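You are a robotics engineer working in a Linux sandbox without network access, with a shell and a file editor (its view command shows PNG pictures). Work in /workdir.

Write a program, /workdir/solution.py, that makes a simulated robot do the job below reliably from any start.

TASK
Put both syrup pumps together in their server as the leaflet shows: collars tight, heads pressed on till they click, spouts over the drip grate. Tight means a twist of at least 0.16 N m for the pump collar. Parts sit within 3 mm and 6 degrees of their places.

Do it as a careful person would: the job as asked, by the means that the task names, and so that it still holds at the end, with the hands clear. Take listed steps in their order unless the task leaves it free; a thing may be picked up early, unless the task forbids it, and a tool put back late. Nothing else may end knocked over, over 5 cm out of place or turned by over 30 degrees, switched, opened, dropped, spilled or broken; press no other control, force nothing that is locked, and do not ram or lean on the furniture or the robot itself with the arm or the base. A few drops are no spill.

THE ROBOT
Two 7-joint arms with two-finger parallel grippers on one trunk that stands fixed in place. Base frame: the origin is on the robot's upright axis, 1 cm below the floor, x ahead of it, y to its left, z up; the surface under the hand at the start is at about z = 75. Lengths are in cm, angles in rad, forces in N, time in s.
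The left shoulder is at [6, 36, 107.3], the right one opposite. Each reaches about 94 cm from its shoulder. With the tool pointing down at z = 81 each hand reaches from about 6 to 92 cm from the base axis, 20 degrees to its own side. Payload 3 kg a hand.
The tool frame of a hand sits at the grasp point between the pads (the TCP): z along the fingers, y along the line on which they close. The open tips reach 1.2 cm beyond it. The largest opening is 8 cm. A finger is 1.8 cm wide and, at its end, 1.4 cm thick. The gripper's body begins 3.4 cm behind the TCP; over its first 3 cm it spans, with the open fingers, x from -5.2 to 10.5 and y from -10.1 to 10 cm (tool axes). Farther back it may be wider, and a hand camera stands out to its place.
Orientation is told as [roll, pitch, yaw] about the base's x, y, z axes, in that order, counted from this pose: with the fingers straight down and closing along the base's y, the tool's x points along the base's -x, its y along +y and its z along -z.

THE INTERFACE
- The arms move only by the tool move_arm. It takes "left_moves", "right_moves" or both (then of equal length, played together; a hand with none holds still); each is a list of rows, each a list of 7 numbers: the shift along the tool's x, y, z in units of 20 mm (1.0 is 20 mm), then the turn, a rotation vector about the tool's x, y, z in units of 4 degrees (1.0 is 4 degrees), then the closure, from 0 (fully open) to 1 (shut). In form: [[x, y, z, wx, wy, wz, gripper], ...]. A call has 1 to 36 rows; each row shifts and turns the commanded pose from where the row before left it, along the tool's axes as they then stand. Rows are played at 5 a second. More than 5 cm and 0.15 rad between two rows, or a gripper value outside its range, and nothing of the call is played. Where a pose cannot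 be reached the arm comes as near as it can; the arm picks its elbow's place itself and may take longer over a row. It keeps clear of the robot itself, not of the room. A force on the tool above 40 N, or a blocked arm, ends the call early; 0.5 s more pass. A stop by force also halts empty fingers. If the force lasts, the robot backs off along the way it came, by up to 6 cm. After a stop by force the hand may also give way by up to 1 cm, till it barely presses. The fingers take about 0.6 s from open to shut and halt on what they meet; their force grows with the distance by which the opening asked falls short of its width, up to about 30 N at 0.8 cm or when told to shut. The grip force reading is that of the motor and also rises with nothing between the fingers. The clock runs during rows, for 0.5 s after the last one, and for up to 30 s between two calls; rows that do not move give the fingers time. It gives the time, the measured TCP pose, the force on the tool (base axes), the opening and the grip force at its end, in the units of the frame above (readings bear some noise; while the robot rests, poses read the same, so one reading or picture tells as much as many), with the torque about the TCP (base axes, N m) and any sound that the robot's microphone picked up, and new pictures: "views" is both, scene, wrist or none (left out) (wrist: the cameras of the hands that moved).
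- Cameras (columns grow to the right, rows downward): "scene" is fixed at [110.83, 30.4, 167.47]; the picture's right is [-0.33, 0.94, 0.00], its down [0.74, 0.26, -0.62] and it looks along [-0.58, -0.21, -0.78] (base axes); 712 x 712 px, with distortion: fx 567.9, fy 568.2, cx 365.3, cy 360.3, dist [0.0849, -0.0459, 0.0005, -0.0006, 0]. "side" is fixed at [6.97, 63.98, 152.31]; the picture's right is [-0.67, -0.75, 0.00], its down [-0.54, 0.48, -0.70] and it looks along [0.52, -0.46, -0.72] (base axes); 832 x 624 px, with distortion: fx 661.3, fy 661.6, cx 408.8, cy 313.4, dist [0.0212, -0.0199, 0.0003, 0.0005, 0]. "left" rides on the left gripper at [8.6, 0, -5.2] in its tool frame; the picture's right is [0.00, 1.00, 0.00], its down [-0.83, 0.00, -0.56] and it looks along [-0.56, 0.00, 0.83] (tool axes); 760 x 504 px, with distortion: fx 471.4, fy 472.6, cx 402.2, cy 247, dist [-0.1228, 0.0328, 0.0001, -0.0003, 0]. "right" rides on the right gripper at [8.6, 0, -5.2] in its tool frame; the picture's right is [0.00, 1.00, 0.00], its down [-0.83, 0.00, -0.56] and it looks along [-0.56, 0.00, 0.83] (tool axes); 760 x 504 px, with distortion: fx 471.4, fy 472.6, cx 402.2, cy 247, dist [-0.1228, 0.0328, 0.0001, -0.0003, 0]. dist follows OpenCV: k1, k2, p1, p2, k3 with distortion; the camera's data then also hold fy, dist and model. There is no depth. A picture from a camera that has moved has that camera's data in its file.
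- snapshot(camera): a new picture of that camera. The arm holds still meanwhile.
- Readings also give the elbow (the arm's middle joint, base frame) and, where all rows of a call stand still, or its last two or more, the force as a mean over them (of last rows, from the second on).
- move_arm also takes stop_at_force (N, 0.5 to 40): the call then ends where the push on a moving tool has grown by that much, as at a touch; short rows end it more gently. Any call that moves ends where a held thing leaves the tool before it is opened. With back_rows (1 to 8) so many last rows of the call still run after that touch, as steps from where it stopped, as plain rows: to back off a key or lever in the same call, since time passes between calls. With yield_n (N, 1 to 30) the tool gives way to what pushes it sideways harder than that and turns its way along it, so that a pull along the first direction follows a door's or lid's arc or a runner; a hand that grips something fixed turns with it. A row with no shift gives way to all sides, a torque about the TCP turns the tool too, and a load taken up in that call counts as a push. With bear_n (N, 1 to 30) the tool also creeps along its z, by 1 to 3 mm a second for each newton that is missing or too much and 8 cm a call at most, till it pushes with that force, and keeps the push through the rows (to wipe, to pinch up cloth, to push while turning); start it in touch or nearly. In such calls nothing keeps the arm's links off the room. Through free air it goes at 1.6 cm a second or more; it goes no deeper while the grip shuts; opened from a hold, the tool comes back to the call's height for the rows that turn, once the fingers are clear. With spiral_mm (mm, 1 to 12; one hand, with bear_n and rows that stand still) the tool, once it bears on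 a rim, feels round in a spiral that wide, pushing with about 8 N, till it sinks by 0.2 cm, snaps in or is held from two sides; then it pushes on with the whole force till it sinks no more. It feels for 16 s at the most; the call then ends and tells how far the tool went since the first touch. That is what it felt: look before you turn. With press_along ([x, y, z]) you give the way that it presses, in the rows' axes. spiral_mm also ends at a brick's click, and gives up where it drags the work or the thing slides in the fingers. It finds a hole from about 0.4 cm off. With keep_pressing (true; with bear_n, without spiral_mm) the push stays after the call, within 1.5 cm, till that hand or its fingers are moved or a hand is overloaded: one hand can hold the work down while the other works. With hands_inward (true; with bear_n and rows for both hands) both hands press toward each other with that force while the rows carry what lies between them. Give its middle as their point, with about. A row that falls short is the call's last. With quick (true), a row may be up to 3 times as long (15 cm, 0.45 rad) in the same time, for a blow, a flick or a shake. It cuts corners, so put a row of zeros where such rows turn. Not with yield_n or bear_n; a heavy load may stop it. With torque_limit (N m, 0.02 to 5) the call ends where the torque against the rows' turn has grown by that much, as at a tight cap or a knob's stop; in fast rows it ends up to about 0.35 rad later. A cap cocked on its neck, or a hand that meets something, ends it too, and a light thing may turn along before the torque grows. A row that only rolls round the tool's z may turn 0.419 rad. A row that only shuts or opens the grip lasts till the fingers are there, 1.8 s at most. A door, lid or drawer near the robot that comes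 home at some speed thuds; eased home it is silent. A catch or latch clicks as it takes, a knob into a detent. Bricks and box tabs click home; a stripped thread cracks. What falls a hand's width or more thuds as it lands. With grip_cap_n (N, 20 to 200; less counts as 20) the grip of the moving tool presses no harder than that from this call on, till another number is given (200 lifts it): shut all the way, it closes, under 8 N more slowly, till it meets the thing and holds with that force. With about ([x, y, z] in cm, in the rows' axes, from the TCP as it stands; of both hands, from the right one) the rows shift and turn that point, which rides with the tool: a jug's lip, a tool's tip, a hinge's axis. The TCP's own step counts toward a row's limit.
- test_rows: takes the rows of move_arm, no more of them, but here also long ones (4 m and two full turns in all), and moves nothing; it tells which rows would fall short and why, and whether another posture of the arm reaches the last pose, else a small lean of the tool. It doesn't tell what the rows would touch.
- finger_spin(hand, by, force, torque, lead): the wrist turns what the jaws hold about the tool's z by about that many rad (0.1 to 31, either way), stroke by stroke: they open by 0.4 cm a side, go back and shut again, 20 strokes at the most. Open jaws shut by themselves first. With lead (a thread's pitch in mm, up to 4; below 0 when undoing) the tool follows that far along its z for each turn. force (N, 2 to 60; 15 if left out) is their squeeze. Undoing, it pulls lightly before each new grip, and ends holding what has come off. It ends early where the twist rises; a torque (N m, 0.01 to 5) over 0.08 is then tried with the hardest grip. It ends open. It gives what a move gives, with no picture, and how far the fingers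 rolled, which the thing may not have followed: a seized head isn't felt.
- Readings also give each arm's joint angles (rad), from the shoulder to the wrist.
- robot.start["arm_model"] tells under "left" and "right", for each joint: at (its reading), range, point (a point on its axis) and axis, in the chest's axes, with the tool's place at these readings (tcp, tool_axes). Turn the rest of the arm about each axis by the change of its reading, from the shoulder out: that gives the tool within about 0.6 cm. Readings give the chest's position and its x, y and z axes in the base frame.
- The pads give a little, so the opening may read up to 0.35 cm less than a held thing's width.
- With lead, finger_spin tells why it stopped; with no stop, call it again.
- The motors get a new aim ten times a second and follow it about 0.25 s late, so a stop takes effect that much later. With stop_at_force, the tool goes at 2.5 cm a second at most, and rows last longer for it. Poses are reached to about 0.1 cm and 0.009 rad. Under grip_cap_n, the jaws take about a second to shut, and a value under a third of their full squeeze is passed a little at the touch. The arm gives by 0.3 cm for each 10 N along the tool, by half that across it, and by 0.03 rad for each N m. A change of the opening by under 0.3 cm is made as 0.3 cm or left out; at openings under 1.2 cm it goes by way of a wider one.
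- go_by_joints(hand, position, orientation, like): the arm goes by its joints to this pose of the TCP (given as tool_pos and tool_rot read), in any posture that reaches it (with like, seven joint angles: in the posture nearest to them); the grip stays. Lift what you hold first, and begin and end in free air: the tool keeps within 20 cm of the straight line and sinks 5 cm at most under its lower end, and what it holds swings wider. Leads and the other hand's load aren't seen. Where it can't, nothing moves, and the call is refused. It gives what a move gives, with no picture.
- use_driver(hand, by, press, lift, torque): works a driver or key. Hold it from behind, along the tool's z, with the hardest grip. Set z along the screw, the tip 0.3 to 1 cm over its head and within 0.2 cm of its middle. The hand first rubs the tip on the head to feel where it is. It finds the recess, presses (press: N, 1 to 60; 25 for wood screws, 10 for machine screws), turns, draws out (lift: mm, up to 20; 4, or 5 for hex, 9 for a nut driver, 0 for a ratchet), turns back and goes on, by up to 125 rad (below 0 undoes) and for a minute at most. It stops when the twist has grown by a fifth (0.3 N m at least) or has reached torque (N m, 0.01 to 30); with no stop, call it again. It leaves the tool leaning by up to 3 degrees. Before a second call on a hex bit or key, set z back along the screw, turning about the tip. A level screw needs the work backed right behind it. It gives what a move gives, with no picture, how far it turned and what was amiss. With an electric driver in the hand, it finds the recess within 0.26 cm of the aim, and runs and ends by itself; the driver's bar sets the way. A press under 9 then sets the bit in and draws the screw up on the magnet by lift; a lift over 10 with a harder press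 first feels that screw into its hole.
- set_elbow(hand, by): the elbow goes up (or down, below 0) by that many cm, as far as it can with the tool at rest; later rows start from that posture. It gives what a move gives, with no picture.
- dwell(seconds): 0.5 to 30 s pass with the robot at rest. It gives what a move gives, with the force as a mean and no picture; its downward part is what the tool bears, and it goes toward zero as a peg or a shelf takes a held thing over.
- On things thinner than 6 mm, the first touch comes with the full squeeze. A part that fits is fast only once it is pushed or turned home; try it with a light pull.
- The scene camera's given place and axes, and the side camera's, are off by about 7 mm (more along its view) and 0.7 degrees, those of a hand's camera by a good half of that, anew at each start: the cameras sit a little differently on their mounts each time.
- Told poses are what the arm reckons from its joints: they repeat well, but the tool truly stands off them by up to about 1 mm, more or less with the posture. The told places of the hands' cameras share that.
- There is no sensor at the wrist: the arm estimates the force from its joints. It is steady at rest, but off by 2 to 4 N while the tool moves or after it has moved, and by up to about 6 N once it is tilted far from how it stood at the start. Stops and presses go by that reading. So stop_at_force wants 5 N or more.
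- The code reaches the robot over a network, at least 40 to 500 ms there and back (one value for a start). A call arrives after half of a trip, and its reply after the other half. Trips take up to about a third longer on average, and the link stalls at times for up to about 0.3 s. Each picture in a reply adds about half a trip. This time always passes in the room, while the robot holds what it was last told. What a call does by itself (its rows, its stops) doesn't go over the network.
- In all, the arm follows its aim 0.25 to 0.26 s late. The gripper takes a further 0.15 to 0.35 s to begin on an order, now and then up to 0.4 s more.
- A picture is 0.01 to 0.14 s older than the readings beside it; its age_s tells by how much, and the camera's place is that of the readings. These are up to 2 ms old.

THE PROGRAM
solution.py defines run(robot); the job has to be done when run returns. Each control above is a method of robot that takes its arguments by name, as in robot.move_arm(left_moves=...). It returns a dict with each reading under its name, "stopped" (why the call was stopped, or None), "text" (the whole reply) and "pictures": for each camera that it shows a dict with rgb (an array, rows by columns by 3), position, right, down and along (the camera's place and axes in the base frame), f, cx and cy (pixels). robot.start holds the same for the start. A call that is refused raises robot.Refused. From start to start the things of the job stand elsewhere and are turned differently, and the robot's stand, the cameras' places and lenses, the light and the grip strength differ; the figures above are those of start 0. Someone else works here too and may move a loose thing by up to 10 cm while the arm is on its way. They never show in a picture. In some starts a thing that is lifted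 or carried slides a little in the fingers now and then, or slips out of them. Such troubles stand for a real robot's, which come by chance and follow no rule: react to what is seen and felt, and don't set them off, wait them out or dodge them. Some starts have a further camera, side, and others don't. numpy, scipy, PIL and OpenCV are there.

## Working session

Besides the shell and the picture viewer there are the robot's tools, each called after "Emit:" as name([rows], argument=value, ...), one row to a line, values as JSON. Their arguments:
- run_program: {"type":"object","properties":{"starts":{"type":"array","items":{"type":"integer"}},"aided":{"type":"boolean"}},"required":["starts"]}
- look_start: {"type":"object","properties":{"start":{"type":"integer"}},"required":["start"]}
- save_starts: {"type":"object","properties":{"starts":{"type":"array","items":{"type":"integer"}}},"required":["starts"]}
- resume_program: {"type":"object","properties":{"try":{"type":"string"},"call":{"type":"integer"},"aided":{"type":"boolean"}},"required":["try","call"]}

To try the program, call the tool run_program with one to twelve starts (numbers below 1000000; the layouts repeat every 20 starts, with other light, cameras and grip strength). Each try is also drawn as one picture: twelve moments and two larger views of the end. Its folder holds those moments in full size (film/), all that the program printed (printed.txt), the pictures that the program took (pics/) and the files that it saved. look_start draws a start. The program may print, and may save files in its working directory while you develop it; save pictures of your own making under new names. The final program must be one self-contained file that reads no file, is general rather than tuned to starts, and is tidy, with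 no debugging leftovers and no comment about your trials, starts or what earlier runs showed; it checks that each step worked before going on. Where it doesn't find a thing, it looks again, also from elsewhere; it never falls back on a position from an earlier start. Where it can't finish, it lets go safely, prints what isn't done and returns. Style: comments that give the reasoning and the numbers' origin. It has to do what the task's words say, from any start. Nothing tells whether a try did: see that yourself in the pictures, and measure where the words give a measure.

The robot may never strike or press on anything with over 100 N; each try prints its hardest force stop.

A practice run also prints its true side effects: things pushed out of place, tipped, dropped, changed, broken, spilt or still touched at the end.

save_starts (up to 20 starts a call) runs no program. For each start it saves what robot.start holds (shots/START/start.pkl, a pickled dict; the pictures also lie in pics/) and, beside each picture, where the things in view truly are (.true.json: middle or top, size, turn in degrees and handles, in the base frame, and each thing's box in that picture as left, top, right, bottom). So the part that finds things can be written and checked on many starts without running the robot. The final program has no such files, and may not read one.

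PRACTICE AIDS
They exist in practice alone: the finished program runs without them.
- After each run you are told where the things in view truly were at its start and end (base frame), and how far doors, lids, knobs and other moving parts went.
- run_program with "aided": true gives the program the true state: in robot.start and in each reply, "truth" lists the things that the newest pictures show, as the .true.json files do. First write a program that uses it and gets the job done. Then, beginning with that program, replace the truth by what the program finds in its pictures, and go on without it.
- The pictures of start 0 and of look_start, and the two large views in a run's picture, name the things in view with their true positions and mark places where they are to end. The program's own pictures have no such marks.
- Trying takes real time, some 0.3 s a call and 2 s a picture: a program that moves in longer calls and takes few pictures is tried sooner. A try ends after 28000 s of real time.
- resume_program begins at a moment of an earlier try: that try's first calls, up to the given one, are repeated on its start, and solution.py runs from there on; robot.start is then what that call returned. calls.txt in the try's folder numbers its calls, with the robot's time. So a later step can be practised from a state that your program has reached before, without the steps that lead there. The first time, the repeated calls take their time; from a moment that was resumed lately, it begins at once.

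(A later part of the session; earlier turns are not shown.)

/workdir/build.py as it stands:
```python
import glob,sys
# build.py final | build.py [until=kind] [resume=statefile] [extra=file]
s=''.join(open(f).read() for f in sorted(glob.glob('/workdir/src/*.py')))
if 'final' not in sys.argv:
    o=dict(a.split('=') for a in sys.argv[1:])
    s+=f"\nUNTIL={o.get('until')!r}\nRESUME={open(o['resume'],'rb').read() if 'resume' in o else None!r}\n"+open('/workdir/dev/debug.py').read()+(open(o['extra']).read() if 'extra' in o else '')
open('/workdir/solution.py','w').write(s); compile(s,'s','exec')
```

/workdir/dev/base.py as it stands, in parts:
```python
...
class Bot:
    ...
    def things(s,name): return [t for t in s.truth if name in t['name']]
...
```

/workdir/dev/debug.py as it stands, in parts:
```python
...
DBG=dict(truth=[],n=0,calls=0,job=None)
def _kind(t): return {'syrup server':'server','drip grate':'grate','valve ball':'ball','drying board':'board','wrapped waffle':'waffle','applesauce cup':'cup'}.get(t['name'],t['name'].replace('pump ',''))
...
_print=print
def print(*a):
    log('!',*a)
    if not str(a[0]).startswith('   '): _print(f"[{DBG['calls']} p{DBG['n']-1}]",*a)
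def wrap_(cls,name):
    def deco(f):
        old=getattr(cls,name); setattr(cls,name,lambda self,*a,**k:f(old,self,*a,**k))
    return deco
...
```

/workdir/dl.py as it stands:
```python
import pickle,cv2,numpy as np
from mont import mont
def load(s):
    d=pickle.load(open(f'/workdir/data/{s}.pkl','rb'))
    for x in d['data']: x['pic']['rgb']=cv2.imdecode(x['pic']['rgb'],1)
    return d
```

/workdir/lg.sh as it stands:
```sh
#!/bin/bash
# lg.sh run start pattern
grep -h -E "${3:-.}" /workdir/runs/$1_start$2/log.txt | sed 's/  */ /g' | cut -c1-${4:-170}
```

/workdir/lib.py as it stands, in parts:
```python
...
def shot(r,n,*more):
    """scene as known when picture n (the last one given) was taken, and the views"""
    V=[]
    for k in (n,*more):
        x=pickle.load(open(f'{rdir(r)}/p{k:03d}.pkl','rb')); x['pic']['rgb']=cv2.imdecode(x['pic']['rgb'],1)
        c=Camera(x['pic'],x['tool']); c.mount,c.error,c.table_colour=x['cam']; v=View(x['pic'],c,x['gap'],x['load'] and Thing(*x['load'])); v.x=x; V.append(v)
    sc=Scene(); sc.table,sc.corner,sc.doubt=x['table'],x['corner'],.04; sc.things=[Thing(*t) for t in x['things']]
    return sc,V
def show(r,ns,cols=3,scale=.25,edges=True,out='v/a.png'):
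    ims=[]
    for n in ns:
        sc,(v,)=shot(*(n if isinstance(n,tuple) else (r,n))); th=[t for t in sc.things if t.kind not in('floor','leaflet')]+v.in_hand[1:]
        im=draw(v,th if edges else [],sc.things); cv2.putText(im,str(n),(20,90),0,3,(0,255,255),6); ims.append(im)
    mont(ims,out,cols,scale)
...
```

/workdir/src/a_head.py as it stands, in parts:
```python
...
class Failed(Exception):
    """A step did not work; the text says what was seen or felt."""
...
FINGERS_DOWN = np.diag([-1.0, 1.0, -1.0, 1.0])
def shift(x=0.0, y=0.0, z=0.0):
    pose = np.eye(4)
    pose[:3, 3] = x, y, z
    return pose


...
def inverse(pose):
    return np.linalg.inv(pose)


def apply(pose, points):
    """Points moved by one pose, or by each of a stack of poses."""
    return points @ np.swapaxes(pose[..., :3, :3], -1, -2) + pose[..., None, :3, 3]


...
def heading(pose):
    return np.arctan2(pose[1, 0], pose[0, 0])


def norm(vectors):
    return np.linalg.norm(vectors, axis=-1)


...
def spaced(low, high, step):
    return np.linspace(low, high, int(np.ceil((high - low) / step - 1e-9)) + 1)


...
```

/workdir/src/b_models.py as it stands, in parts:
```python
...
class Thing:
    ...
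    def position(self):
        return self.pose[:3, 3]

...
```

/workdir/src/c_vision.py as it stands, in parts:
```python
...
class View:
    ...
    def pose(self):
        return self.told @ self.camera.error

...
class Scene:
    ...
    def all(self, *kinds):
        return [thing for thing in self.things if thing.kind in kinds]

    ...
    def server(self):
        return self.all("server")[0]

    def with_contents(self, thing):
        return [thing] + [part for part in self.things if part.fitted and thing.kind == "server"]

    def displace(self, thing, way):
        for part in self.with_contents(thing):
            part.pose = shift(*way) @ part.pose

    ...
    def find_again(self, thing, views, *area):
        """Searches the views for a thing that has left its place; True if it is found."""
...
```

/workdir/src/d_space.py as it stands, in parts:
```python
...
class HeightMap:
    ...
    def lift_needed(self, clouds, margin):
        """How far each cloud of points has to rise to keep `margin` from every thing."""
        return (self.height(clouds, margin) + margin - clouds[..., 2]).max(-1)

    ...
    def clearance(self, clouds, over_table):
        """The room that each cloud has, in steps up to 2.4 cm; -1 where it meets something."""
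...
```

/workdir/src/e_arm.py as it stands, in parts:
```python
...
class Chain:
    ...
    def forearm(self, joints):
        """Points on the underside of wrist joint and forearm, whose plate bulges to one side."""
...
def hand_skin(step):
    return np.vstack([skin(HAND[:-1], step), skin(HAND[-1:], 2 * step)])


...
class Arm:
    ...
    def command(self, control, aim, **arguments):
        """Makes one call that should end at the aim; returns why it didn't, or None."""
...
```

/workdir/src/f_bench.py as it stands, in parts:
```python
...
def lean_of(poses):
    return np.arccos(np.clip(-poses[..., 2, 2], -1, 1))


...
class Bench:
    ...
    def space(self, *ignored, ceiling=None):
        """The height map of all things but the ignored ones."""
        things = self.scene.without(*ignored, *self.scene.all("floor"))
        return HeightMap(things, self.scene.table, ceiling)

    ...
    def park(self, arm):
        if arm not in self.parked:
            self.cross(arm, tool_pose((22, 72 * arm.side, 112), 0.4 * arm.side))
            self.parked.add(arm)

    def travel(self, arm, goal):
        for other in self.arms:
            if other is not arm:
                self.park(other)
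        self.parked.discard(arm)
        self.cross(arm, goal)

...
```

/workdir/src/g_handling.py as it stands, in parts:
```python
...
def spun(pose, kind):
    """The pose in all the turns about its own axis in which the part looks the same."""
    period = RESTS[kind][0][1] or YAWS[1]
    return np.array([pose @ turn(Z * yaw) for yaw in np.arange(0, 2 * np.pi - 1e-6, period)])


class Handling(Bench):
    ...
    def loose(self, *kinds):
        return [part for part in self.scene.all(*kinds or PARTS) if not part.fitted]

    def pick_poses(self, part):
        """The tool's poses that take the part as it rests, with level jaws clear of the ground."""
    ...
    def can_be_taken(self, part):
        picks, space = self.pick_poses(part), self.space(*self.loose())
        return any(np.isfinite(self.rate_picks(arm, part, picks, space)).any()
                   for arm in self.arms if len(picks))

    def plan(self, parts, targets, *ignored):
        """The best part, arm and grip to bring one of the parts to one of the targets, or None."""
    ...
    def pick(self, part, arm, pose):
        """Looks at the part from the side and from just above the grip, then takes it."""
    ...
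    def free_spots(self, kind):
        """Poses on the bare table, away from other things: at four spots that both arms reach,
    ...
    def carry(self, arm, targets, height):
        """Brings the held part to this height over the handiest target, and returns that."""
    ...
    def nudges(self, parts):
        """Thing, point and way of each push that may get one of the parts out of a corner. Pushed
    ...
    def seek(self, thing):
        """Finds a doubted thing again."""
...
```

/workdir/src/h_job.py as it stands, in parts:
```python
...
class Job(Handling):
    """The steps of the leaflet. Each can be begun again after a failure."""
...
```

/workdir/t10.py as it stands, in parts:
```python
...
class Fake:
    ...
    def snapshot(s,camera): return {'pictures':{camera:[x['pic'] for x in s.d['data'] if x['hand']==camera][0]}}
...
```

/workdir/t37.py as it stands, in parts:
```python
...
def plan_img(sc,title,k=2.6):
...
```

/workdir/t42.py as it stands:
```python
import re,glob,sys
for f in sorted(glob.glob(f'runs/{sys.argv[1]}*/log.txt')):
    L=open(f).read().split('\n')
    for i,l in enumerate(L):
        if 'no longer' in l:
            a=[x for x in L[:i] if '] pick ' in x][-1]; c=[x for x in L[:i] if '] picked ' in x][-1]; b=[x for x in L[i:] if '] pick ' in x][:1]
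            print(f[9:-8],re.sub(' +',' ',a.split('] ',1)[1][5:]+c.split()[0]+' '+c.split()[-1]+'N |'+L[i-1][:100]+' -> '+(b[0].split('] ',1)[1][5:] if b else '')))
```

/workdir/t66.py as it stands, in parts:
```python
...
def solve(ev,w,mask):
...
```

```bash
cd /workdir; cat dev/x9.py | cut -c1-260; python3 t42.py 04 | cut -c1-210
```

```text
# practice only: lets each part fall once, to exercise the recovery
DROP=dict(n=0,done=[],broken=set(),rng=None)
TIMES=globals().get('TIMES') or dict(head=2)
def _tr(kind): 
    T=DBG['job'].scene.table; return [(np.array(t['centre'])-Z*T,t['tilt']) for t in DBG['truth'] if _kind(t)==kind]
@wrap_(Job,'line_up')
def _(old,self,arm,place,targets):
    if DROP.pop('open',0): log('RECOVERED',arm.load.kind)
    if DROP['n']<=0:
        if place in DROP['broken']: self.put_down(arm); DROP['done'].append(self.scene.things[-1]); raise StopIteration
        return old(self,arm,place,targets)
    DROP['n']-=1; rng=DROP['rng']; kind=arm.load.kind; way=(self.frame(place)-arm.pose)[:3,3]*(1,1,0)
    if rng.random()<.72:
        h=rng.uniform(3,9); arm.move(raised(arm.pose,h)); step=np.r_[rng.normal(0,.25,2),1.]; how=f'lift {h:.0f}'
        g=arm.aim@turn(np.r_[rng.normal(0,.1,2),0])
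        if self.space().is_clear(arm.body(np.array([g,shift(*4*step)@g])),.4): arm.move(g)
        else: step=Z
    else:
        f=rng.uniform(.2,1); g=shift(*unit(way)*max(norm(way)*f-7,0))@arm.pose; g=raised(g,self.space(ceiling=self.ceiling).lift_needed(arm.body(g[None]),2.4)[0]+.5); self.travel(arm,g); step=unit(way)*2; how=f'carry {f:.1f}'
    load,arm.load=arm.load,None; arm.opening=min(arm.gap+1.5,8); a=arm.aim
    try: arm.play([shift(*step*k)@a for k in range(1,5)]); arm.set_opening(0)
    finally: arm.load=load
    log('DROP',kind,how,arm.pose[:3,3],arm.gap); DROP['open']=1; raise Failed('dropped for practice')
@wrap_(Handling,'loose')
def _(old,self,*k): return [p for p in old(self,*k) if not(k and p in DROP['done'])]
@wrap_(Job,'finish_collar')
def _(old,self,c): pass
@wrap_(Job,'complete')
def _(old,self,kind,place):
    if DROP['rng'] is None: DROP['rng']=np.random.default_rng(int(self.scene.table*1e5)%99991)
    if self.fitted(place,kind) or not self.loose(kind): return
    DROP['n']=TIMES.get(kind,1)
    try: old(self,kind,place)
    except StopIteration: pass
    except Failed as f:
        if str(f)=='until': raise
        print('GAVE UP',kind,f); DROP.pop('open',0)
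        if kind in('barrel','spring','plunger','ball'): DROP['broken'].add(place)
        gone=[t for t in self.doubted if t.kind in PARTS]; self.scene.things=self.scene.without(*gone); self.doubted-=set(gone)
        for a in self.arms:
            if a.load and not a.has_lost_load: self.put_down(a)
_print2=_print
def _print(*a):
    if 'GAVE' in str(a) or 'Stopped' in str(a): _print2(*a)
start104 collar left [49.17 34.48 73.85] lean 0.2 [471 28.9N |[472 p80] . l z 13.7 off [ -0.03 -0.01 -10.06] F [-1.8 -1.8 -1.3] gap 0.0 EXC -> collar left [53.04 38.91 76.06] lean 1.0 
start105 barrel left [60.19 24.7 73.65] lean 0.0 [137 29.1N |[138 p32] . l z 27.28 off [-0.09 0.06 -0.02] F [-0.6 -1.8 -1.4] gap 2.13 thud EXC -> barrel left [61.78 38.66 73.65] lean 0.0 
start107 grate right [35.43 -0.07 73.34] lean 0.4 [61 40.3N |[63 p17] . r J z 18.92 off [-1.51 -1.06 0.06] F [ 1.5 2.8 -1.2] gap 0.14 thud EXC -> grate right [46.04 10.6 76.04] lean 0.4 
start107 plunger right [ 58.37 -24.8 74.14] lean 0.0 [381 40.0N |[382 p82] . r z 17.53 off [-0.03 0.03 -7.07] F [ 2. 0.7 -2.7] gap 0.0 EXC -> plunger right [ 58.24 -24.69 74.14] lean 0.0 
start111 ball left [ 56.7 -11.96 73.5 ] lean 0.2 [189 24.9N |[191 p41] . l J z 17.99 off [-15.57 -23.45 -0.21] F [0.9 0.9 0.4] gap 0.0 thud EXC -> ball left [69.51 3.55 73.5 ] lean 0.2 
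start113 barrel left [67.32 25.59 73.09] lean 0.0 [104 37.7N |[105 p24] . l z 25.43 off [ 0.01 -0.03 0.13] F [-0.9 0.8 -1.2] gap 0.0 thud EXC -> barrel left [50.25 38.58 73.09] lean 0.0 
start113 ball left [ 61.57 -14.47 73.09] lean 0.0 [212 38.2N |[214 p44] . l J z 19.26 off [ 0.31 -0.6 0.04] F [-0.9 1.8 -0.7] gap 0.0 thud EXC -> ball left [ 28.3 -23.88 73.09] lean 0.2 
start113 ball left [ 28.3 -23.88 73.09] lean 0.2 [235 38.2N |[236 p49] . l z 8.74 off [-0.06 0.11 -9.4 ] F [ 0.7 0.7 -1.5] gap 0.0 EXC -> ball left [ 28.33 -27.15 73.09] lean 0.6 
start113 ball left [ 28.33 -27.15 73.09] lean 0.6 [258 38.4N |[260 p54] . l J z 18.33 off [ -3.9 -21.06 -0.02] F [ 2.8 11.8 -1. ] gap 0.0 thud EXC -> 
start114 barrel left [74.8 33.86 74.25] lean 0.0 [151 30.8N |[152 p33] . l z 24.2 off [ 0. 0.12 -3.1 ] F [-0.4 -2. -1.8] gap 0.0 EXC -> barrel left [69.64 39.07 76.9 ] lean 0.2 lies
start114 barrel left [69.64 39.07 76.9 ] lean 0.2 lies[175 30.2N |[176 p38] . l z 15.28 off [-0.06 0.01 -4.42] F [ 0.1 -1.7 -2.8] gap 0.0 EXC -> barrel left [69.54 42.21 76.9 ] lean 0.2 lies
start114 ball right [ 59.14 -32.36 74.25] lean 0.0 [282 29.7N |[284 p57] . r J z 18.11 off [ 0.92 -3.05 0.04] F [-1.5 1. 0.6] gap 0.0 thud EXC -> 
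start116 spring left [67.63 -0. 73.47] lean 0.4 [248 30.1N |[249 p51] . l z 13.76 off [ 0.01 -0.01 -6.39] F [-0.2 -0.7 -1.3] gap 0.0 EXC -> 
start117 grate left [33.7 -7.03 74.16] lean 0.2 [62 23.3N |[63 p17] . l z 15.81 off [-0.07 -0.05 0.06] F [-0.4 0.3 -2.8] gap 4.59 EXC -> grate left [33.55 -7.01 74.16] lean 0.2 
start117 ball right [ 28.09 -29.55 74.16] lean 0.8 [229 23.0N |[232 p49] . r J z 19.16 off [-1.63 -3.36 0.88] F [ 1.9 1. -1.5] gap 0.0 thud EXC -> 
start118 barrel left [61.82 33.96 74.55] lean 0.0 [118 36.4N |[119 p27] . l z 27.27 off [-0.02 0.01 -0.03] F [ 0.2 1.1 -0.7] gap 2.34 thud EXC -> barrel left [61.91 14.62 74.55] lean 0.0 
```

```bash
cd /workdir; python3 -c "
from lib import *
show('042_116',[52,53,54,('042_114',58),('042_114',59),('042_114',60)],3,.23)"
```

```text
(no output)
```

View /workdir/v/a.png

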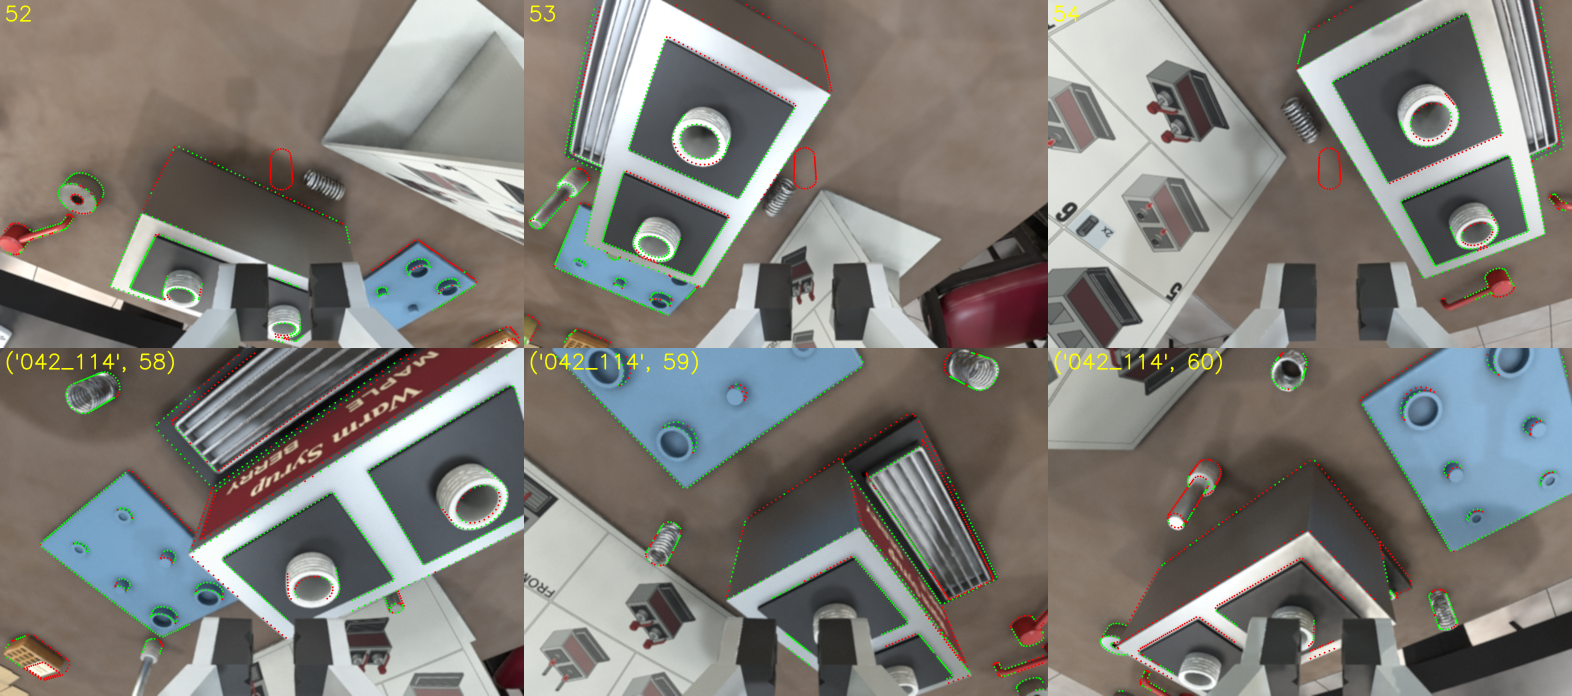

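```bash
cd /workdir; ls runs/042_start112/state*; ./lg.sh 042 112 '===== ball'; cat > dev/x11.py <<'E'
# practice only: how far does a dropped ball roll
def _balls(job):
    DBG['calls']+=1; return [np.array(t['centre']) for t in job.arms[0].robot.snapshot(camera='scene')['truth'] if _kind(t)=='ball']
@wrap_(Job,'complete')
def _(old,self,kind,place):
    if kind!='ball': return
    T=self.scene.table; ball=min(self.loose('ball'),key=lambda b:b.position[1]); B=self.scene.all('board')[0]
    trials=[((64,-46),-X,v,h) for h in (1.5,17) for v in (0,4,8,14)]+[((42,-46),X,24,17)]
    trials+=[(apply(B.pose,np.array([x,y,0]))[0,:2],-Y,0,h) for h in (2.6,8,17) for x,y in ((4+1.0,-.2),(8.3,3))]
    for at,way,v,h in trials:
        spots=self.free_spots('ball'); _,arm,pose=self.plan([ball],spots); self.pick(ball,arm,pose)
        g=arm.pose.copy(); g[:3,3]=*at,T+h+1.4; n=6; step=way*v/5; a=shift(*-n*step*(v<20))@g; self.travel(arm,a); a=arm.aim
        rows=[[*(a[:3,:3].T@step/2),0,0,0,1 if k<n-3 else .6] for k in range(n+2)]
        arm.load=None; arm.opening=3.2; arm.command(arm.robot.move_arm,shift(*step*(n+2))@a,**{arm.hand+'_moves':rows}); here=(shift(*step*(n-2))@a)[:3,3]
        arm.robot.dwell(seconds=5); self.park(arm); b=_balls(self); others=[o.position for o in self.scene.all('ball') if o is not ball]
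        b=[c for c in b if all(norm((c-o)[:2])>1 for o in others)]
        _print('v',v,'h',h,'from',here[:2],'->',[((c-here)[:2],round(c[2]-T,1)) for c in b])
        if b: ball=Thing('ball',shift(*b[0]-Z*.8)); self.scene.things.append(ball)
        else:
            ball=Thing('ball',shift(*here[:2],T)); self.scene.things.append(ball); self.seek(ball); _print('  found',(ball.position-here)[:2])
    raise Failed('done')
E
```

```text
runs/042_start112/state121.pkl
runs/042_start112/state150.pkl
runs/042_start112/state178.pkl
runs/042_start112/state204.pkl
runs/042_start112/state231.pkl
runs/042_start112/state261.pkl
runs/042_start112/state296.pkl
runs/042_start112/state333.pkl
runs/042_start112/state454.pkl
runs/042_start112/state48.pkl
runs/042_start112/state556.pkl
runs/042_start112/state588.pkl
runs/042_start112/state622.pkl
runs/042_start112/state92.pkl
[150 p34] ===== ball (-5.6, 3.7) 274.9
[178 p39] ===== ball (5.6, 3.7) 315.7
```

```bash
cd /workdir; python3 -c "
from lib import *
r=pickle.load(open('runs/042_start112/state150.pkl','rb'))
print([(t[0],t[1][:2,3].round().tolist()) for t in r['things'] if t[1][1,3]<0],r['corner'][:2,3])"
```

```text
[('board', [54.0, -15.0]), ('leaflet', [88.0, -12.0]), ('cup', [44.0, -46.0]), ('waffle', [56.0, -45.0]), ('plunger', [57.0, -30.0]), ('spring', [69.0, -13.0]), ('spring', [36.0, -12.0]), ('ball', [51.0, -27.0])] [29.39 61.3 ]
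```

```bash
cd /workdir; python3 - <<'E'
p='dev/x11.py'; s=open(p).read()
s=s.replace("[((64,-46),-X,v,h) for h in (1.5,17) for v in (0,4,8,14)]+[((42,-46),X,24,17)]","[((44,-37),X,v,h) for v in (0,4,8,14) for h in (6,17)]")
s=s.replace("""            ball=Thing('ball',shift(*here[:2],T)); self.scene.things.append(ball); self.seek(ball); _print('  found',(ball.position-here)[:2])""","""            ball=self.loose('ball')[0]""")
s=s.replace("if b: ball=Thing","if b and b[0][2]>T and self.can_be_taken(Thing('ball',shift(*b[0]-Z*.8))): ball=Thing")
open(p,'w').write(s)
E
python3 build.py resume=runs/042_start112/state150.pkl extra=dev/x11.py
```

```text
(no output)
```

Emit:
resume_program(try="042_start112", call=150, aided=true)

```text
start 112: the program ran to its end; ended at 320 s after 28 calls; force stops 0; side effects: none; picture: runs/043_start112/film.png
truly, at the start (base frame, cm): syrup server middle [52.7, 12.0, 79.5], turned -94.0 degrees; drip grate middle [34.7, 16.0, 74.8], turned -89.0 degrees; pump barrel middle [60.0, 34.0, 79.7], turned -86.0 degrees; valve ball middle [70.8, 5.9, 74.7], turned 118.0 degrees; pump spring middle [35.8, -12.4, 76.2], turned -119.0 degrees; pump plunger middle [56.8, -30.0, 78.3], turned 168.0 degrees; pump barrel middle [74.4, 45.0, 79.7], turned 138.0 degrees; valve ball middle [51.0, -26.6, 74.7], turned -73.0 degrees; pump spring middle [68.7, -12.6, 76.2], turned -66.0 degrees; pump plunger middle [72.9, 0.4, 78.3], turned 63.0 degrees; pump collar middle [69.3, 25.1, 75.0], turned -20.0 degrees; pump head middle [39.2, 34.0, 75.3], turned -152.0 degrees; pump collar middle [61.9, 51.1, 75.0], turned -168.0 degrees; pump head middle [37.6, 52.8, 75.3], turned -172.0 degrees; syrup pump leaflet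 middle [87.4, -11.6, 87.2], turned -90.0 degrees; drying board middle [53.8, -14.7, 74.9], turned -90.0 degrees
truly, at the end (base frame, cm): syrup server middle [52.7, 12.0, 79.5], turned -94.0 degrees; drip grate middle [46.9, 12.5, 75.7], turned -95.0 degrees; pump barrel middle [55.9, 6.1, 81.5], turned -94.0 degrees; valve ball middle [70.8, 5.9, 74.7], turned 118.0 degrees; pump spring middle [35.8, -12.4, 76.2], turned -119.0 degrees; pump plunger middle [56.8, -30.0, 78.3], turned 168.0 degrees; pump barrel middle [56.8, 17.3, 81.5], turned 176.0 degrees; valve ball middle [38.0, -20.1, 74.7], turned -73.0 degrees; pump spring middle [68.7, -12.6, 76.2], turned -66.0 degrees; pump plunger middle [72.9, 0.4, 78.3], turned 63.0 degrees; pump collar middle [69.3, 25.1, 75.0], turned -20.0 degrees; pump head middle [39.2, 34.0, 75.3], turned -152.0 degrees; pump collar middle [61.9, 51.1, 75.0], turned -168.0 degrees; pump head middle [37.6, 52.8, 75.3], turned -172.0 degrees; breakfast box right side middle [39.6, -75.1, 74.1], turned to 0.0 degrees (shut 90.0, open 0.0); breakfast box right front ear middle [39.7, -63.3, 74.1], turned to -0.0 degrees (shut 90.0, open 0.0)
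truly, parts that move: breakfast box right side turns from 90 (shut) to 0 (open) degrees: 0 at the start, 0 to 0 on the way, 0 at the end; breakfast box right front ear turns from 90 (shut) to 0 (open) degrees: -0 at the start, -0 to -0 on the way, -0 at the end
[14 p3] Stopped: the arm finds no clear way. Not done: ball, ball, spring, spring, plunger, plunger, collar, collar, head, head.
```

```bash
cd /workdir; python3 - <<'E'
p='dev/x11.py'; s=open(p).read()
s=s.replace("spots=self.free_spots('ball'); _,arm","n=6; step=way*v/5; spots=spun(shift(*-n*step)@shift(*at,T+h),'ball'); _,arm")
s=s.replace("g=arm.pose.copy(); g[:3,3]=*at,T+h+1.4; n=6; step=way*v/5; a=shift(*-n*step*(v<20))@g; self.travel(arm,a); a=arm.aim","self.carry(arm,spots,0); a=arm.aim")
s=s.replace("(44,-37)","(52,-37)").replace("for h in (6,17)]","for h in (7,17)]")
open(p,'w').write(s)
E
python3 build.py resume=runs/042_start112/state150.pkl extra=dev/x11.py
```

```text
(no output)
```

Emit:
resume_program(try="042_start112", call=150, aided=true)

```text
start 112: the program ran to its end; ended at 687 s after 214 calls; force stops 0; side effects: none; picture: runs/044_start112/film.png
truly, at the start (base frame, cm): syrup server middle [52.7, 12.0, 79.5], turned -94.0 degrees; drip grate middle [34.7, 16.0, 74.8], turned -89.0 degrees; pump barrel middle [60.0, 34.0, 79.7], turned -86.0 degrees; valve ball middle [70.8, 5.9, 74.7], turned 118.0 degrees; pump spring middle [35.8, -12.4, 76.2], turned -119.0 degrees; pump plunger middle [56.8, -30.0, 78.3], turned 168.0 degrees; pump barrel middle [74.4, 45.0, 79.7], turned 138.0 degrees; valve ball middle [51.0, -26.6, 74.7], turned -73.0 degrees; pump spring middle [68.7, -12.6, 76.2], turned -66.0 degrees; pump plunger middle [72.9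, 0.4, 78.3], turned 63.0 degrees; pump collar middle [69.3, 25.1, 75.0], turned -20.0 degrees; pump head middle [39.2, 34.0, 75.3], turned -152.0 degrees; pump collar middle [61.9, 51.1, 75.0], turned -168.0 degrees; pump head middle [37.6, 52.8, 75.3], turned -172.0 degrees; syrup pump leaflet middle [87.4, -11.6, 87.2], turned -90.0 degrees; drying board middle [53.8, -14.7, 74.9], turned -90.0 degrees
truly, at the end (base frame, cm): syrup server middle [52.7, 12.0, 79.5], turned -94.0 degrees; drip grate middle [46.9, 12.5, 75.7], turned -95.0 degrees; pump barrel middle [55.9, 6.1, 81.5], turned -94.0 degrees; valve ball middle [70.8, 5.9, 74.7], turned 118.0 degrees; pump spring middle [35.8, -12.4, 76.2], turned -119.0 degrees; pump plunger middle [56.8, -30.3, 78.3], turned 168.0 degrees; pump barrel middle [56.8, 17.3, 81.5], turned 176.0 degrees; valve ball middle [56.8, -27.9, 74.7], turned -142.0 degrees; pump spring middle [68.7, -12.6, 76.2], turned -66.0 degrees; pump plunger middle [72.9, 0.4, 78.3], turned 63.0 degrees; pump collar middle [69.3, 25.1, 75.0], turned -20.0 degrees; pump head middle [39.2, 34.0, 75.3], turned -152.0 degrees; pump collar middle [61.9, 51.1, 75.0], turned -168.0 degrees; pump head middle [37.6, 52.8, 75.3], turned -172.0 degrees; breakfast box right side middle [39.6, -75.1, 74.1], turned to 0.0 degrees (shut 90.0, open 0.0); breakfast box right front ear middle [39.7, -63.3, 74.1], turned to -0.0 degrees (shut 90.0, open 0.0)
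truly, parts that move: breakfast box right side turns from 90 (shut) to 0 (open) degrees: 0 at the start, 0 to 0 on the way, 0 at the end; breakfast box right front ear turns from 90 (shut) to 0 (open) degrees: -0 at the start, -0 to -0 on the way, -0 at the end; breakfast box inner wall turns from 90 (shut) to 0 (open) degrees: 0 at the start, 0 to 0 on the way, 0 at the end
v 0 h 7 from [ 52.   -36.99] -> [(array([-0.  , -0.01]), np.float64(0.8))]
v 0 h 17 from [ 52. -37.] -> [(array([ 0., -0.]), np.float64(0.8))]
v 4 h 7 from [ 50.38 -37.01] -> [(array([0.32, 0.11]), np.float64(0.8))]
v 4 h 17 from [ 50.42 -36.98] -> [(array([ 0.88, -0.12]), np.float64(0.8))]
v 8 h 7 from [ 48.75 -36.99] -> [(array([ 1.55, -0.11]), np.float64(0.8))]
v 8 h 17 from [ 48.84 -37.  ] -> [(array([0.76, 0.  ]), np.float64(0.8))]
v 14 h 7 from [ 46.39 -37.  ] -> [(array([1.91, 0.2 ]), np.float64(0.8))]
v 14 h 17 from [ 46.41 -37.  ] -> [(array([ 3.49, -0.  ]), np.float64(0.8))]
v 0 h 2.6 from [ 53.55 -19.74] -> [(array([  0.65, -18.36]), np.float64(0.8))]
v 0 h 2.6 from [ 56.8  -23.03] -> [(array([-0.  , -4.87]), np.float64(0.8))]
[199 p23] Stopped: the ball is not seen where it was. Not done: ball, ball, spring, spring, plunger, plunger, collar, collar, head, head.
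```

```bash
cd /workdir; cat > solution.py <<'E'
def run(robot):
    s=robot.start; print(s['clock'],s['left_tool_pos'],s['left_tool_rot'],s['right_tool_pos'],s['right_tool_rot'],s['stopped'])
    for k in range(6):
        r=robot.snapshot(camera='scene'); print(r.get('clock'),[t['centre'] for t in r['truth'] if 'ball' in t['name']])
E
```

```text
(no output)
```

Emit:
resume_program(try="042_start117", call=232, aided=true)

```text
start 117: the program ran to its end; ended at 470 s after 6 calls; force stops 0; side effects: sy ball0 on the floor; picture: runs/045_start117/film.png
truly, at the start (base frame, cm): syrup server middle [56.1, 0.2, 79.9], turned -99.0 degrees; drip grate middle [33.7, -7.0, 75.2], turned 81.0 degrees; pump barrel middle [66.7, 20.2, 80.1], turned -138.0 degrees; valve ball middle [28.2, -29.6, 75.1], turned -26.0 degrees; pump spring middle [55.0, -16.6, 76.6], turned 84.0 degrees; pump plunger middle [42.5, -12.3, 75.3], turned -10.0 degrees; pump barrel middle [64.9, 35.1, 80.1], turned -123.0 degrees; valve ball middle [40.1, -9.9, 75.1], turned 69.0 degrees; pump spring middle [29.0, -25.8, 76.6], turned 1.0 degrees; pump plunger middle [63.3, -26.8, 78.7], turned 58.0 degrees; pump collar middle [43.3, 20.4, 75.4], turned 83.0 degrees; pump head middle [38.9, 33.9, 75.7], turned -179.0 degrees; pump collar middle [51.3, 25.7, 75.4], turned -165.0 degrees; pump head middle [54.5, 37.6, 75.7], turned 170.0 degrees; syrup pump leaflet middle [81.4, -23.0, 87.6], turned -91.0 degrees; drying board middle [47.0, -29.3, 75.3], turned -101.0 degrees
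truly, at the end (base frame, cm): syrup server middle [56.1, 0.2, 79.9], turned -99.0 degrees; drip grate middle [50.4, 1.1, 76.1], turned 81.0 degrees; pump barrel middle [60.6, 5.1, 81.9], turned -99.0 degrees; valve ball middle [51.3, -153.0, 5.1], turned -17.0 degrees; pump spring middle [55.0, -16.6, 76.6], turned 84.0 degrees; pump plunger middle [42.5, -12.3, 75.3], turned -10.0 degrees; pump barrel middle [58.8, -5.9, 81.9], turned -99.0 degrees; valve ball middle [60.6, 5.1, 78.1], turned -69.0 degrees; pump spring middle [29.0, -25.8, 76.6], turned 1.0 degrees; pump plunger middle [63.3, -26.8, 78.7], turned 58.0 degrees; pump collar middle [43.3, 20.4, 75.4], turned 83.0 degrees; pump head middle [38.9, 33.9, 75.7], turned -179.0 degrees; pump collar middle [51.3, 25.7, 75.4], turned -165.0 degrees; pump head middle [54.5, 37.6, 75.7], turned 170.0 degrees; drying board middle [47.0, -29.3, 75.3], turned -101.0 degrees; syrup pump leaflet middle [81.4, -23.0, 87.6], turned -91.0 degrees
466.0 [22.05, 72.13, 112.02] [-0.002, 0.0, 0.398] [57.2, -9.35, 93.36] [-0.016, 0.794, -0.965] stopped (right hand): the held thing left the tool; the commanded pose is now the measured one
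None [[67.1, -53.2, 75.1], [60.6, 5.1, 78.1]]
None [[60.8, -75.6, 75.1], [60.6, 5.1, 78.1]]
None [[55.2, -95.1, 75.1], [60.6, 5.1, 78.1]]
None [[53.5, -114.5, 75.1], [60.6, 5.1, 78.1]]
None [[52.6, -129.7, 75.1], [60.6, 5.1, 78.1]]
None [[51.8, -143.8, 75.1], [60.6, 5.1, 78.1]]
```

Emit:
resume_program(try="042_start114", call=284, aided=true)

```text
start 114: the program ran to its end; ended at 508 s after 6 calls; force stops 0; side effects: none; picture: runs/046_start114/film.png
truly, at the start (base frame, cm): syrup server middle [54.6, 6.3, 80.0], turned -84.0 degrees; drip grate middle [38.2, 5.9, 75.3], turned -85.0 degrees; pump barrel middle [74.7, 33.7, 80.2], turned 161.0 degrees; valve ball middle [42.9, -13.1, 75.2], turned -13.0 degrees; pump spring middle [73.6, -7.3, 76.6], turned -4.0 degrees; pump plunger middle [70.7, -29.4, 78.8], turned -109.0 degrees; pump barrel middle [58.7, 45.3, 80.2], turned 26.0 degrees; valve ball middle [59.2, -32.4, 75.2], turned 13.0 degrees; pump spring middle [41.4, -8.5, 76.6], turned 147.0 degrees; pump plunger middle [69.7, 4.9, 78.8], turned -169.0 degrees; pump collar middle [42.4, 51.8, 75.5], turned -177.0 degrees; pump head middle [38.6, 27.9, 75.7], turned -43.0 degrees; pump collar middle [56.3, 34.9, 75.5], turned -84.0 degrees; pump head middle [41.5, 40.1, 75.7], turned 92.0 degrees; drying board middle [59.0, -19.4, 75.4], turned -85.0 degrees; syrup pump leaflet middle [88.2, -9.7, 87.6], turned -81.0 degrees
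truly, at the end (base frame, cm): syrup server middle [54.6, 6.3, 80.0], turned -84.0 degrees; drip grate middle [48.7, 5.7, 76.2], turned -84.0 degrees; pump barrel middle [58.8, 1.2, 82.0], turned -84.0 degrees; valve ball middle [57.5, 12.3, 78.2], turned 102.0 degrees; pump spring middle [73.6, -7.3, 76.6], turned -4.0 degrees; pump plunger middle [70.7, -29.4, 78.8], turned -109.0 degrees; pump barrel middle [57.6, 12.3, 82.0], turned 6.0 degrees; valve ball middle [83.8, -49.9, 75.2], turned -27.0 degrees; pump spring middle [41.4, -8.5, 76.6], turned 147.0 degrees; pump plunger middle [69.7, 4.9, 78.8], turned -169.0 degrees; pump collar middle [42.4, 51.8, 75.5], turned -177.0 degrees; pump head middle [38.6, 27.9, 75.7], turned -43.0 degrees; pump collar middle [56.3, 34.9, 75.5], turned -84.0 degrees; pump head middle [41.5, 40.1, 75.7], turned 92.0 degrees; drying board middle [59.0, -19.4, 75.4], turned -85.0 degrees; syrup pump leaflet middle [88.2, -9.7, 87.6], turned -81.0 degrees
truly, parts that move: breakfast box right front ear turns from 90 (shut) to 0 (open) degrees: -0 at the start, -0 to -0 on the way, -0 at the end
505.9 [21.96, 72.14, 111.89] [-0.002, 0.002, 0.405] [59.87, -1.82, 92.34] [-0.004, -0.005, -0.677] stopped (right hand): the held thing left the tool; the commanded pose is now the measured one
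None [[57.5, 12.3, 78.2], [68.1, -16.5, 76.2]]
None [[57.5, 12.3, 78.2], [75.9, -23.9, 75.2]]
None [[57.5, 12.3, 78.2], [80.9, -30.2, 75.2]]
None [[57.5, 12.3, 78.2], [81.9, -36.9, 75.2]]
None [[57.5, 12.3, 78.2], [82.7, -42.4, 75.2]]
None [[57.5, 12.3, 78.2], [83.4, -47.2, 75.2]]
```

Emit:
resume_program(try="042_start113", call=260, aided=true)

```text
start 113: the program ran to its end; ended at 480 s after 6 calls; force stops 0; side effects: sy ball1 on the floor; picture: runs/047_start113/film.png
truly, at the start (base frame, cm): syrup server middle [46.6, 10.2, 78.8], turned -90.0 degrees; drip grate middle [27.4, 8.8, 74.1], turned -88.0 degrees; pump barrel middle [67.3, 25.5, 79.0], turned 28.0 degrees; valve ball middle [61.6, -14.5, 74.0], turned -57.0 degrees; pump spring middle [34.6, -9.0, 75.4], turned -53.0 degrees; pump plunger middle [61.9, -22.2, 77.6], turned 76.0 degrees; pump barrel middle [50.2, 38.5, 79.0], turned -56.0 degrees; valve ball middle [28.4, -23.9, 74.0], turned 155.0 degrees; pump spring middle [62.1, 0.2, 75.4], turned -123.0 degrees; pump plunger middle [28.2, -9.1, 77.6], turned 112.0 degrees; pump collar middle [54.4, 49.9, 74.3], turned -95.0 degrees; pump head middle [27.4, 31.9, 74.5], turned 6.0 degrees; pump collar middle [38.9, 32.9, 74.3], turned 63.0 degrees; pump head middle [28.9, 44.3, 74.5], turned 112.0 degrees; drying board middle [46.5, -20.4, 74.2], turned -88.0 degrees; syrup pump leaflet middle [78.9, -15.6, 86.4], turned -90.0 degrees
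truly, at the end (base frame, cm): syrup server middle [46.6, 10.2, 78.8], turned -90.0 degrees; drip grate middle [40.8, 10.3, 75.0], turned -91.0 degrees; pump barrel middle [50.2, 4.6, 80.8], turned 90.0 degrees; valve ball middle [59.6, 1.1, 74.0], turned -26.0 degrees; pump spring middle [34.6, -9.0, 75.4], turned -53.0 degrees; pump plunger middle [61.9, -22.2, 77.6], turned 76.0 degrees; pump barrel middle [50.3, 15.8, 80.8], turned -90.0 degrees; valve ball middle [13.2, 25.7, 13.4], turned -154.0 degrees; pump spring middle [62.1, 0.2, 75.4], turned -123.0 degrees; pump plunger middle [28.2, -9.1, 77.6], turned 112.0 degrees; pump collar middle [54.4, 49.9, 74.3], turned -95.0 degrees; pump head middle [27.4, 31.9, 74.5], turned 6.0 degrees; pump collar middle [38.9, 32.9, 74.3], turned 63.0 degrees; pump head middle [28.9, 44.3, 74.5], turned 112.0 degrees; drying board middle [46.5, -20.4, 74.2], turned -88.0 degrees; syrup pump leaflet middle [78.9, -15.6, 86.4], turned -90.0 degrees
477.7 [46.54, -5.19, 91.43] [0.002, 0.544, 0.021] [22.38, -71.81, 111.67] [0.01, 0.004, -0.394] stopped (left hand): the held thing left the tool; the commanded pose is now the measured one
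None [[59.6, 1.1, 74.0], [29.2, 4.8, 74.0]]
None [[59.6, 1.1, 74.0], [26.7, 9.6, 74.0]]
None [[59.6, 1.1, 74.0], [24.2, 14.2, 74.0]]
None [[59.6, 1.1, 74.0], [22.1, 18.2, 74.0]]
None [[59.6, 1.1, 74.0], [19.7, 21.4, 72.8]]
None [[59.6, 1.1, 74.0], [15.1, 24.4, 18.6]]
```

```bash
cd /workdir; grep -l "plan_push\|can_be_taken" t*.py; cat t10.py | cut -c1-220; cat t41.py | cut -c1-240
```

```text
t51.py
t53.py
# dry planning on the 20 layouts with an ideal robot
from lib import *
import lib,sys,time
class Fake:
    class Refused(Exception): pass
    def __init__(s,d): s.start=d['start']; s.d=d; s.n=0
    def snapshot(s,camera): return {'pictures':{camera:[x['pic'] for x in s.d['data'] if x['hand']==camera][0]}}
    move_arm=go_by_joints=dwell=None
def command(self,control,aim,**k):
    self.robot.n+=1; R=self.readings; h=self.hand; self.aim=aim
    R[h+'_tool_pos']=aim[:3,3]; R[h+'_tool_rot']=Rotation.from_matrix((aim@FINGERS_DOWN)[:3,:3]).as_euler('xyz')
    R[h+'_finger_gap']=self.opening or getattr(self,'w',0); q,sl=self.chain.solve(aim[None]); R[h+'_joint angles']=q[0]; R[h+'_ft_torque']=[0,0,.5*(self.opening==0)]
    if sl[0]<0: print('   UNREACHABLE',aim[:3,3])
Arm.command=command; Arm.spans=lambda s,k:True
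class V0:
    def __init__(s,a): s.tool=a.pose; s.eye=(a.pose@CAMERA)[:3,3]
Arm.view=lambda s:V0(s); Scene.vanished=lambda s,v:[]; Scene.fit=lambda *a,**k:1; Handling.measure_load=lambda *a:1
p0=Handling.pick; LOG=[]
def pick(s,part,arm,pose): arm.w=PARTS[part.kind].width; LOG.append(f'{part.kind[:3]}{arm.hand[0].upper()}{lean_of(pose):.1f}'); p0(s,part,arm,pose)
Handling.pick=pick; Handling.check_way_up=lambda *a:0
_p=print
lib.print=lambda *a,**k:None if str(a[0]).startswith('   ') else _p(*a,**k)
r0=Job.press; Job.press=lambda s,*a:r0(s,*a)*0
s0=Job.plan_stroke
def ps(s,*a): r=s0(s,*a); LOG.append(f'[{r[0].hand[0]}{len(r[1])}]'); return r
Job.plan_stroke=ps
Job.look_into_bore=lambda s,p:s.approach(p,[[looking(s.frame(p.fitted)[:3,3]+Z*33.35,0,y,l)] for l in (.3,.6,.85) for y in YAWS],0)
l0=Job.locate_grate
lib.wire_contrast=lambda *a:0
def lg(s,g): l0(s,g); s.k=getattr(s,'k',0)+1; return GRATE_RESTS[s.k%3]
Job.locate_grate=lg
Handling.seek=lambda s,t:0; sl0=Handling.push
def sl(s,t,a,p): LOG.append(f"PUSH{t.kind}{(p[-1]-p[0])[:3,3].round()}{a.hand[0]}{lean_of(p[0]):.1f}"); sl0(s,t,a,p)
Handling.push=sl
def dry(s,change=None):
    d,cams,V,sc=restore(s); t0=time.time(); LOG.clear()
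    if change: change(sc)
    def fe(self): self.survey(); self.scene=sc
    Bench.find_everything=fe; r=Fake(d); run(r); print(s,' '.join(LOG),r.n,'calls',round(time.time()-t0),'s',flush=True)
if __name__=='__main__':
    for s in map(int,sys.argv[1:]): dry(s)
from t35 import *
w0=Handling.with_room
def wr(s,pl,needed=()):
    print('with_room',pl.func.__name__,[p.kind for p in needed],bool(pl()),bool(pl(*[p for p in s.loose() if p not in needed]))); return w0(s,pl,needed)
Handling.with_room=wr
def comp(s,k,p):
    if k!='grate': raise Failed('x')
    try: s.insert(k,p); s.finish_grate(*s.fitted(p,k))
    except Failed as f:
        print(f); import t37; cv2.imwrite('v/a.png',t37.plan_img(s.scene,'')); print([(p.kind,p.position[:2].round()) for p in s.scene.all('barrel','grate','server')]); s.finish_grate(*s.fitted(p,k))
Job.complete=comp
dry(0,layout(317))
```

```bash
cd /workdir; cat t51.py | cut -c1-260; cat t50.py | cut -c1-260; cat t37.py | cut -c1-200; cat > t69.py <<'E'
from t10 import *
import t37
sc,V=shot('042_116',54); d=load(16); j=Job(Fake(d)); j.scene=sc
s=[t for t in sc.all('spring') if not t.fitted][0]; sc.find_again(s,shot('042_116',52,53,54)[1],s.position[:2],(16,16))
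print(s.core-Z*sc.table,s.pose[:3,2],apply(inverse(sc.server.pose),s.core),apply(inverse(sc.all('leaflet')[0].pose),s.core))
P=j.pick_poses(s); sp=j.space(s); print(len(P))
for a in j.arms:
    q,sl=a.chain.solve(P); h=sp.clearance(apply(P,hand_skin(.9)),.6); f=sp.clearance(a.chain.forearm(q),.6)
    for k in np.flatnonzero(h>=0): print(a.hand,lean_of(P[k]).round(1),heading(P[k]@FINGERS_DOWN).round(2),sl[k].round(2),h[k],f[k])
cv2.imwrite('v/a.png',t37.plan_img(sc,''))
for th,pt,way in j.nudges([s]):
    steps=np.array([shift(*way*x) for x in spaced(0,1,2/norm(way))]); g=sc.with_contents(th); tr=j.space(*g).lift_needed(apply(steps[1:],th.foot),.4).max()
    sc.displace(th,way); h=j.can_be_taken(s); sc.displace(th,-way)
    if tr<.7: print(th.kind,way.round(),h,end=' | ')
E
python3 t69.py 2>&1 | cut -c1-900
```

```text
from t50 import *
R={}
for i in range(int(sys.argv[1])//10,len(C),2):
    job,sc,p=case(i); t0=time.time()
    if can(job,p): R[i]='grip'; continue
    pl=job.plan_push([p],*[q for q in job.loose() if q is not p]); R[i]=('slide' if pl[0] is not p else 'nudge') if pl else 'none'
    print(i,p.kind,R[i],pl and (pl[2][-1]-pl[2][0])[:2,3],round(time.time()-t0))
pickle.dump(R,open(f'data/res{sys.argv[1]}.pkl','wb'))
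from t49 import *
C=[c for f in('0','10') for c in pickle.load(open(f'data/nogrip{f}.pkl','rb'))]; J={}
def case(i):
    s,kind,r,th,k=C[i]
    if s not in J: J.clear(); J[s]=setup(s)
    job,sc=J[s]; sc.things=[Thing(*t) for t in th]; job.slid=np.zeros(3); job.doubted=set(); return job,sc,sc.things[k]
def pic(i,label=''):
    job,sc,p=case(i); G=lattice(np.arange(22,-22,-.2),np.arange(22,-22,-.2))+p.core[:2]
    h=np.nan_to_num(job.space().height(G)-sc.table,neginf=0); im=cv2.applyColorMap(np.uint8(np.sqrt(np.clip(h,0,27)/27)*255),cv2.COLORMAP_BONE)
    im[np.isfinite(HeightMap([p],sc.table).height(G))]=(0,0,255); im[abs(sc.inside_border(G))<.2]=(0,255,255)
    cv2.putText(im,f'{i} {p.kind[:3]} {p.core[0]:.0f},{p.core[1]:.0f} {label}',(2,14),0,.45,(0,255,0),1); return im
if __name__=='__main__': print(len(C)); mont([pic(i) for i in range(0,len(C),2)],'v/a.png',8,1)
from t35 import *
def plan_img(sc,title,k=2.6):
    im=np.full((int(110*k),int(150*k),3),255,np.uint8); f=lambda p:(int((75-p[1])*k),int((112-p[0])*k))
    col=dict(ball=(255,0,0),spring=(255,0,255),plunger=(0,140,0),collar=(0,160,200),head=(0,0,255))
    for t in sc.things:
        if t.kind=='floor': continue
        for s in t.solids: cv2.polylines(im,[cv2.convexHull(np.array([f(p) for p in apply(t.pose@s.frame,s.skin(.5))]))],True,col.get(t.kind,(0,0,0)))
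    cv2.polylines(im,[np.array([f(p) for p in apply(sc.corner,np.array([[0,-150,0],[0,0,0],[70,0,0],[70,-150,0.]]))])],False,(150,150,150))
    for y in(-36,36): cv2.circle(im,f((6,y)),int(6*k),(0,0,0),2)
    cv2.putText(im,title,(5,18),0,.6,(0,0,200),2); return im
if __name__=='__main__':
    ims=[]
    for a in sys.argv[1:]:
        seed=int(a.split(':')[0].lstrip('L')); job,sc=setup(seed%20 if a[0]=="L" else 0)
        if a[0]!="L": layout(seed)(sc)
        ims.append(plan_img(sc,a))
    mont(ims,"v/a.png",5,1)
[67.17 -5.68  1.11] [ 0. -1.  0.] [[ 4.74 14.01  1.11]] [[-18.17 -14.19   1.11]]
186
spring [ 0. -4.  0.] False | spring [0. 4. 0.] False | spring [ 0. -8.  0.] False | spring [0. 8. 0.] True | spring [  0. -13.   0.] True | spring [ 0. 13.  0.] True | spring [  0. -20.   0.] True | spring [ 0. 20.  0.] True | spring [ 3. -3.  0.] False | spring [3. 3. 0.] False | spring [-3.  3.  0.] False | spring [-3. -3.  0.] False | server [-4.  0.  0.] False | server [0. 4. 0.] False | server [ 2. -0.  0.] False | server [-2.  0.  0.] False | server [0. 2. 0.] False | 
```

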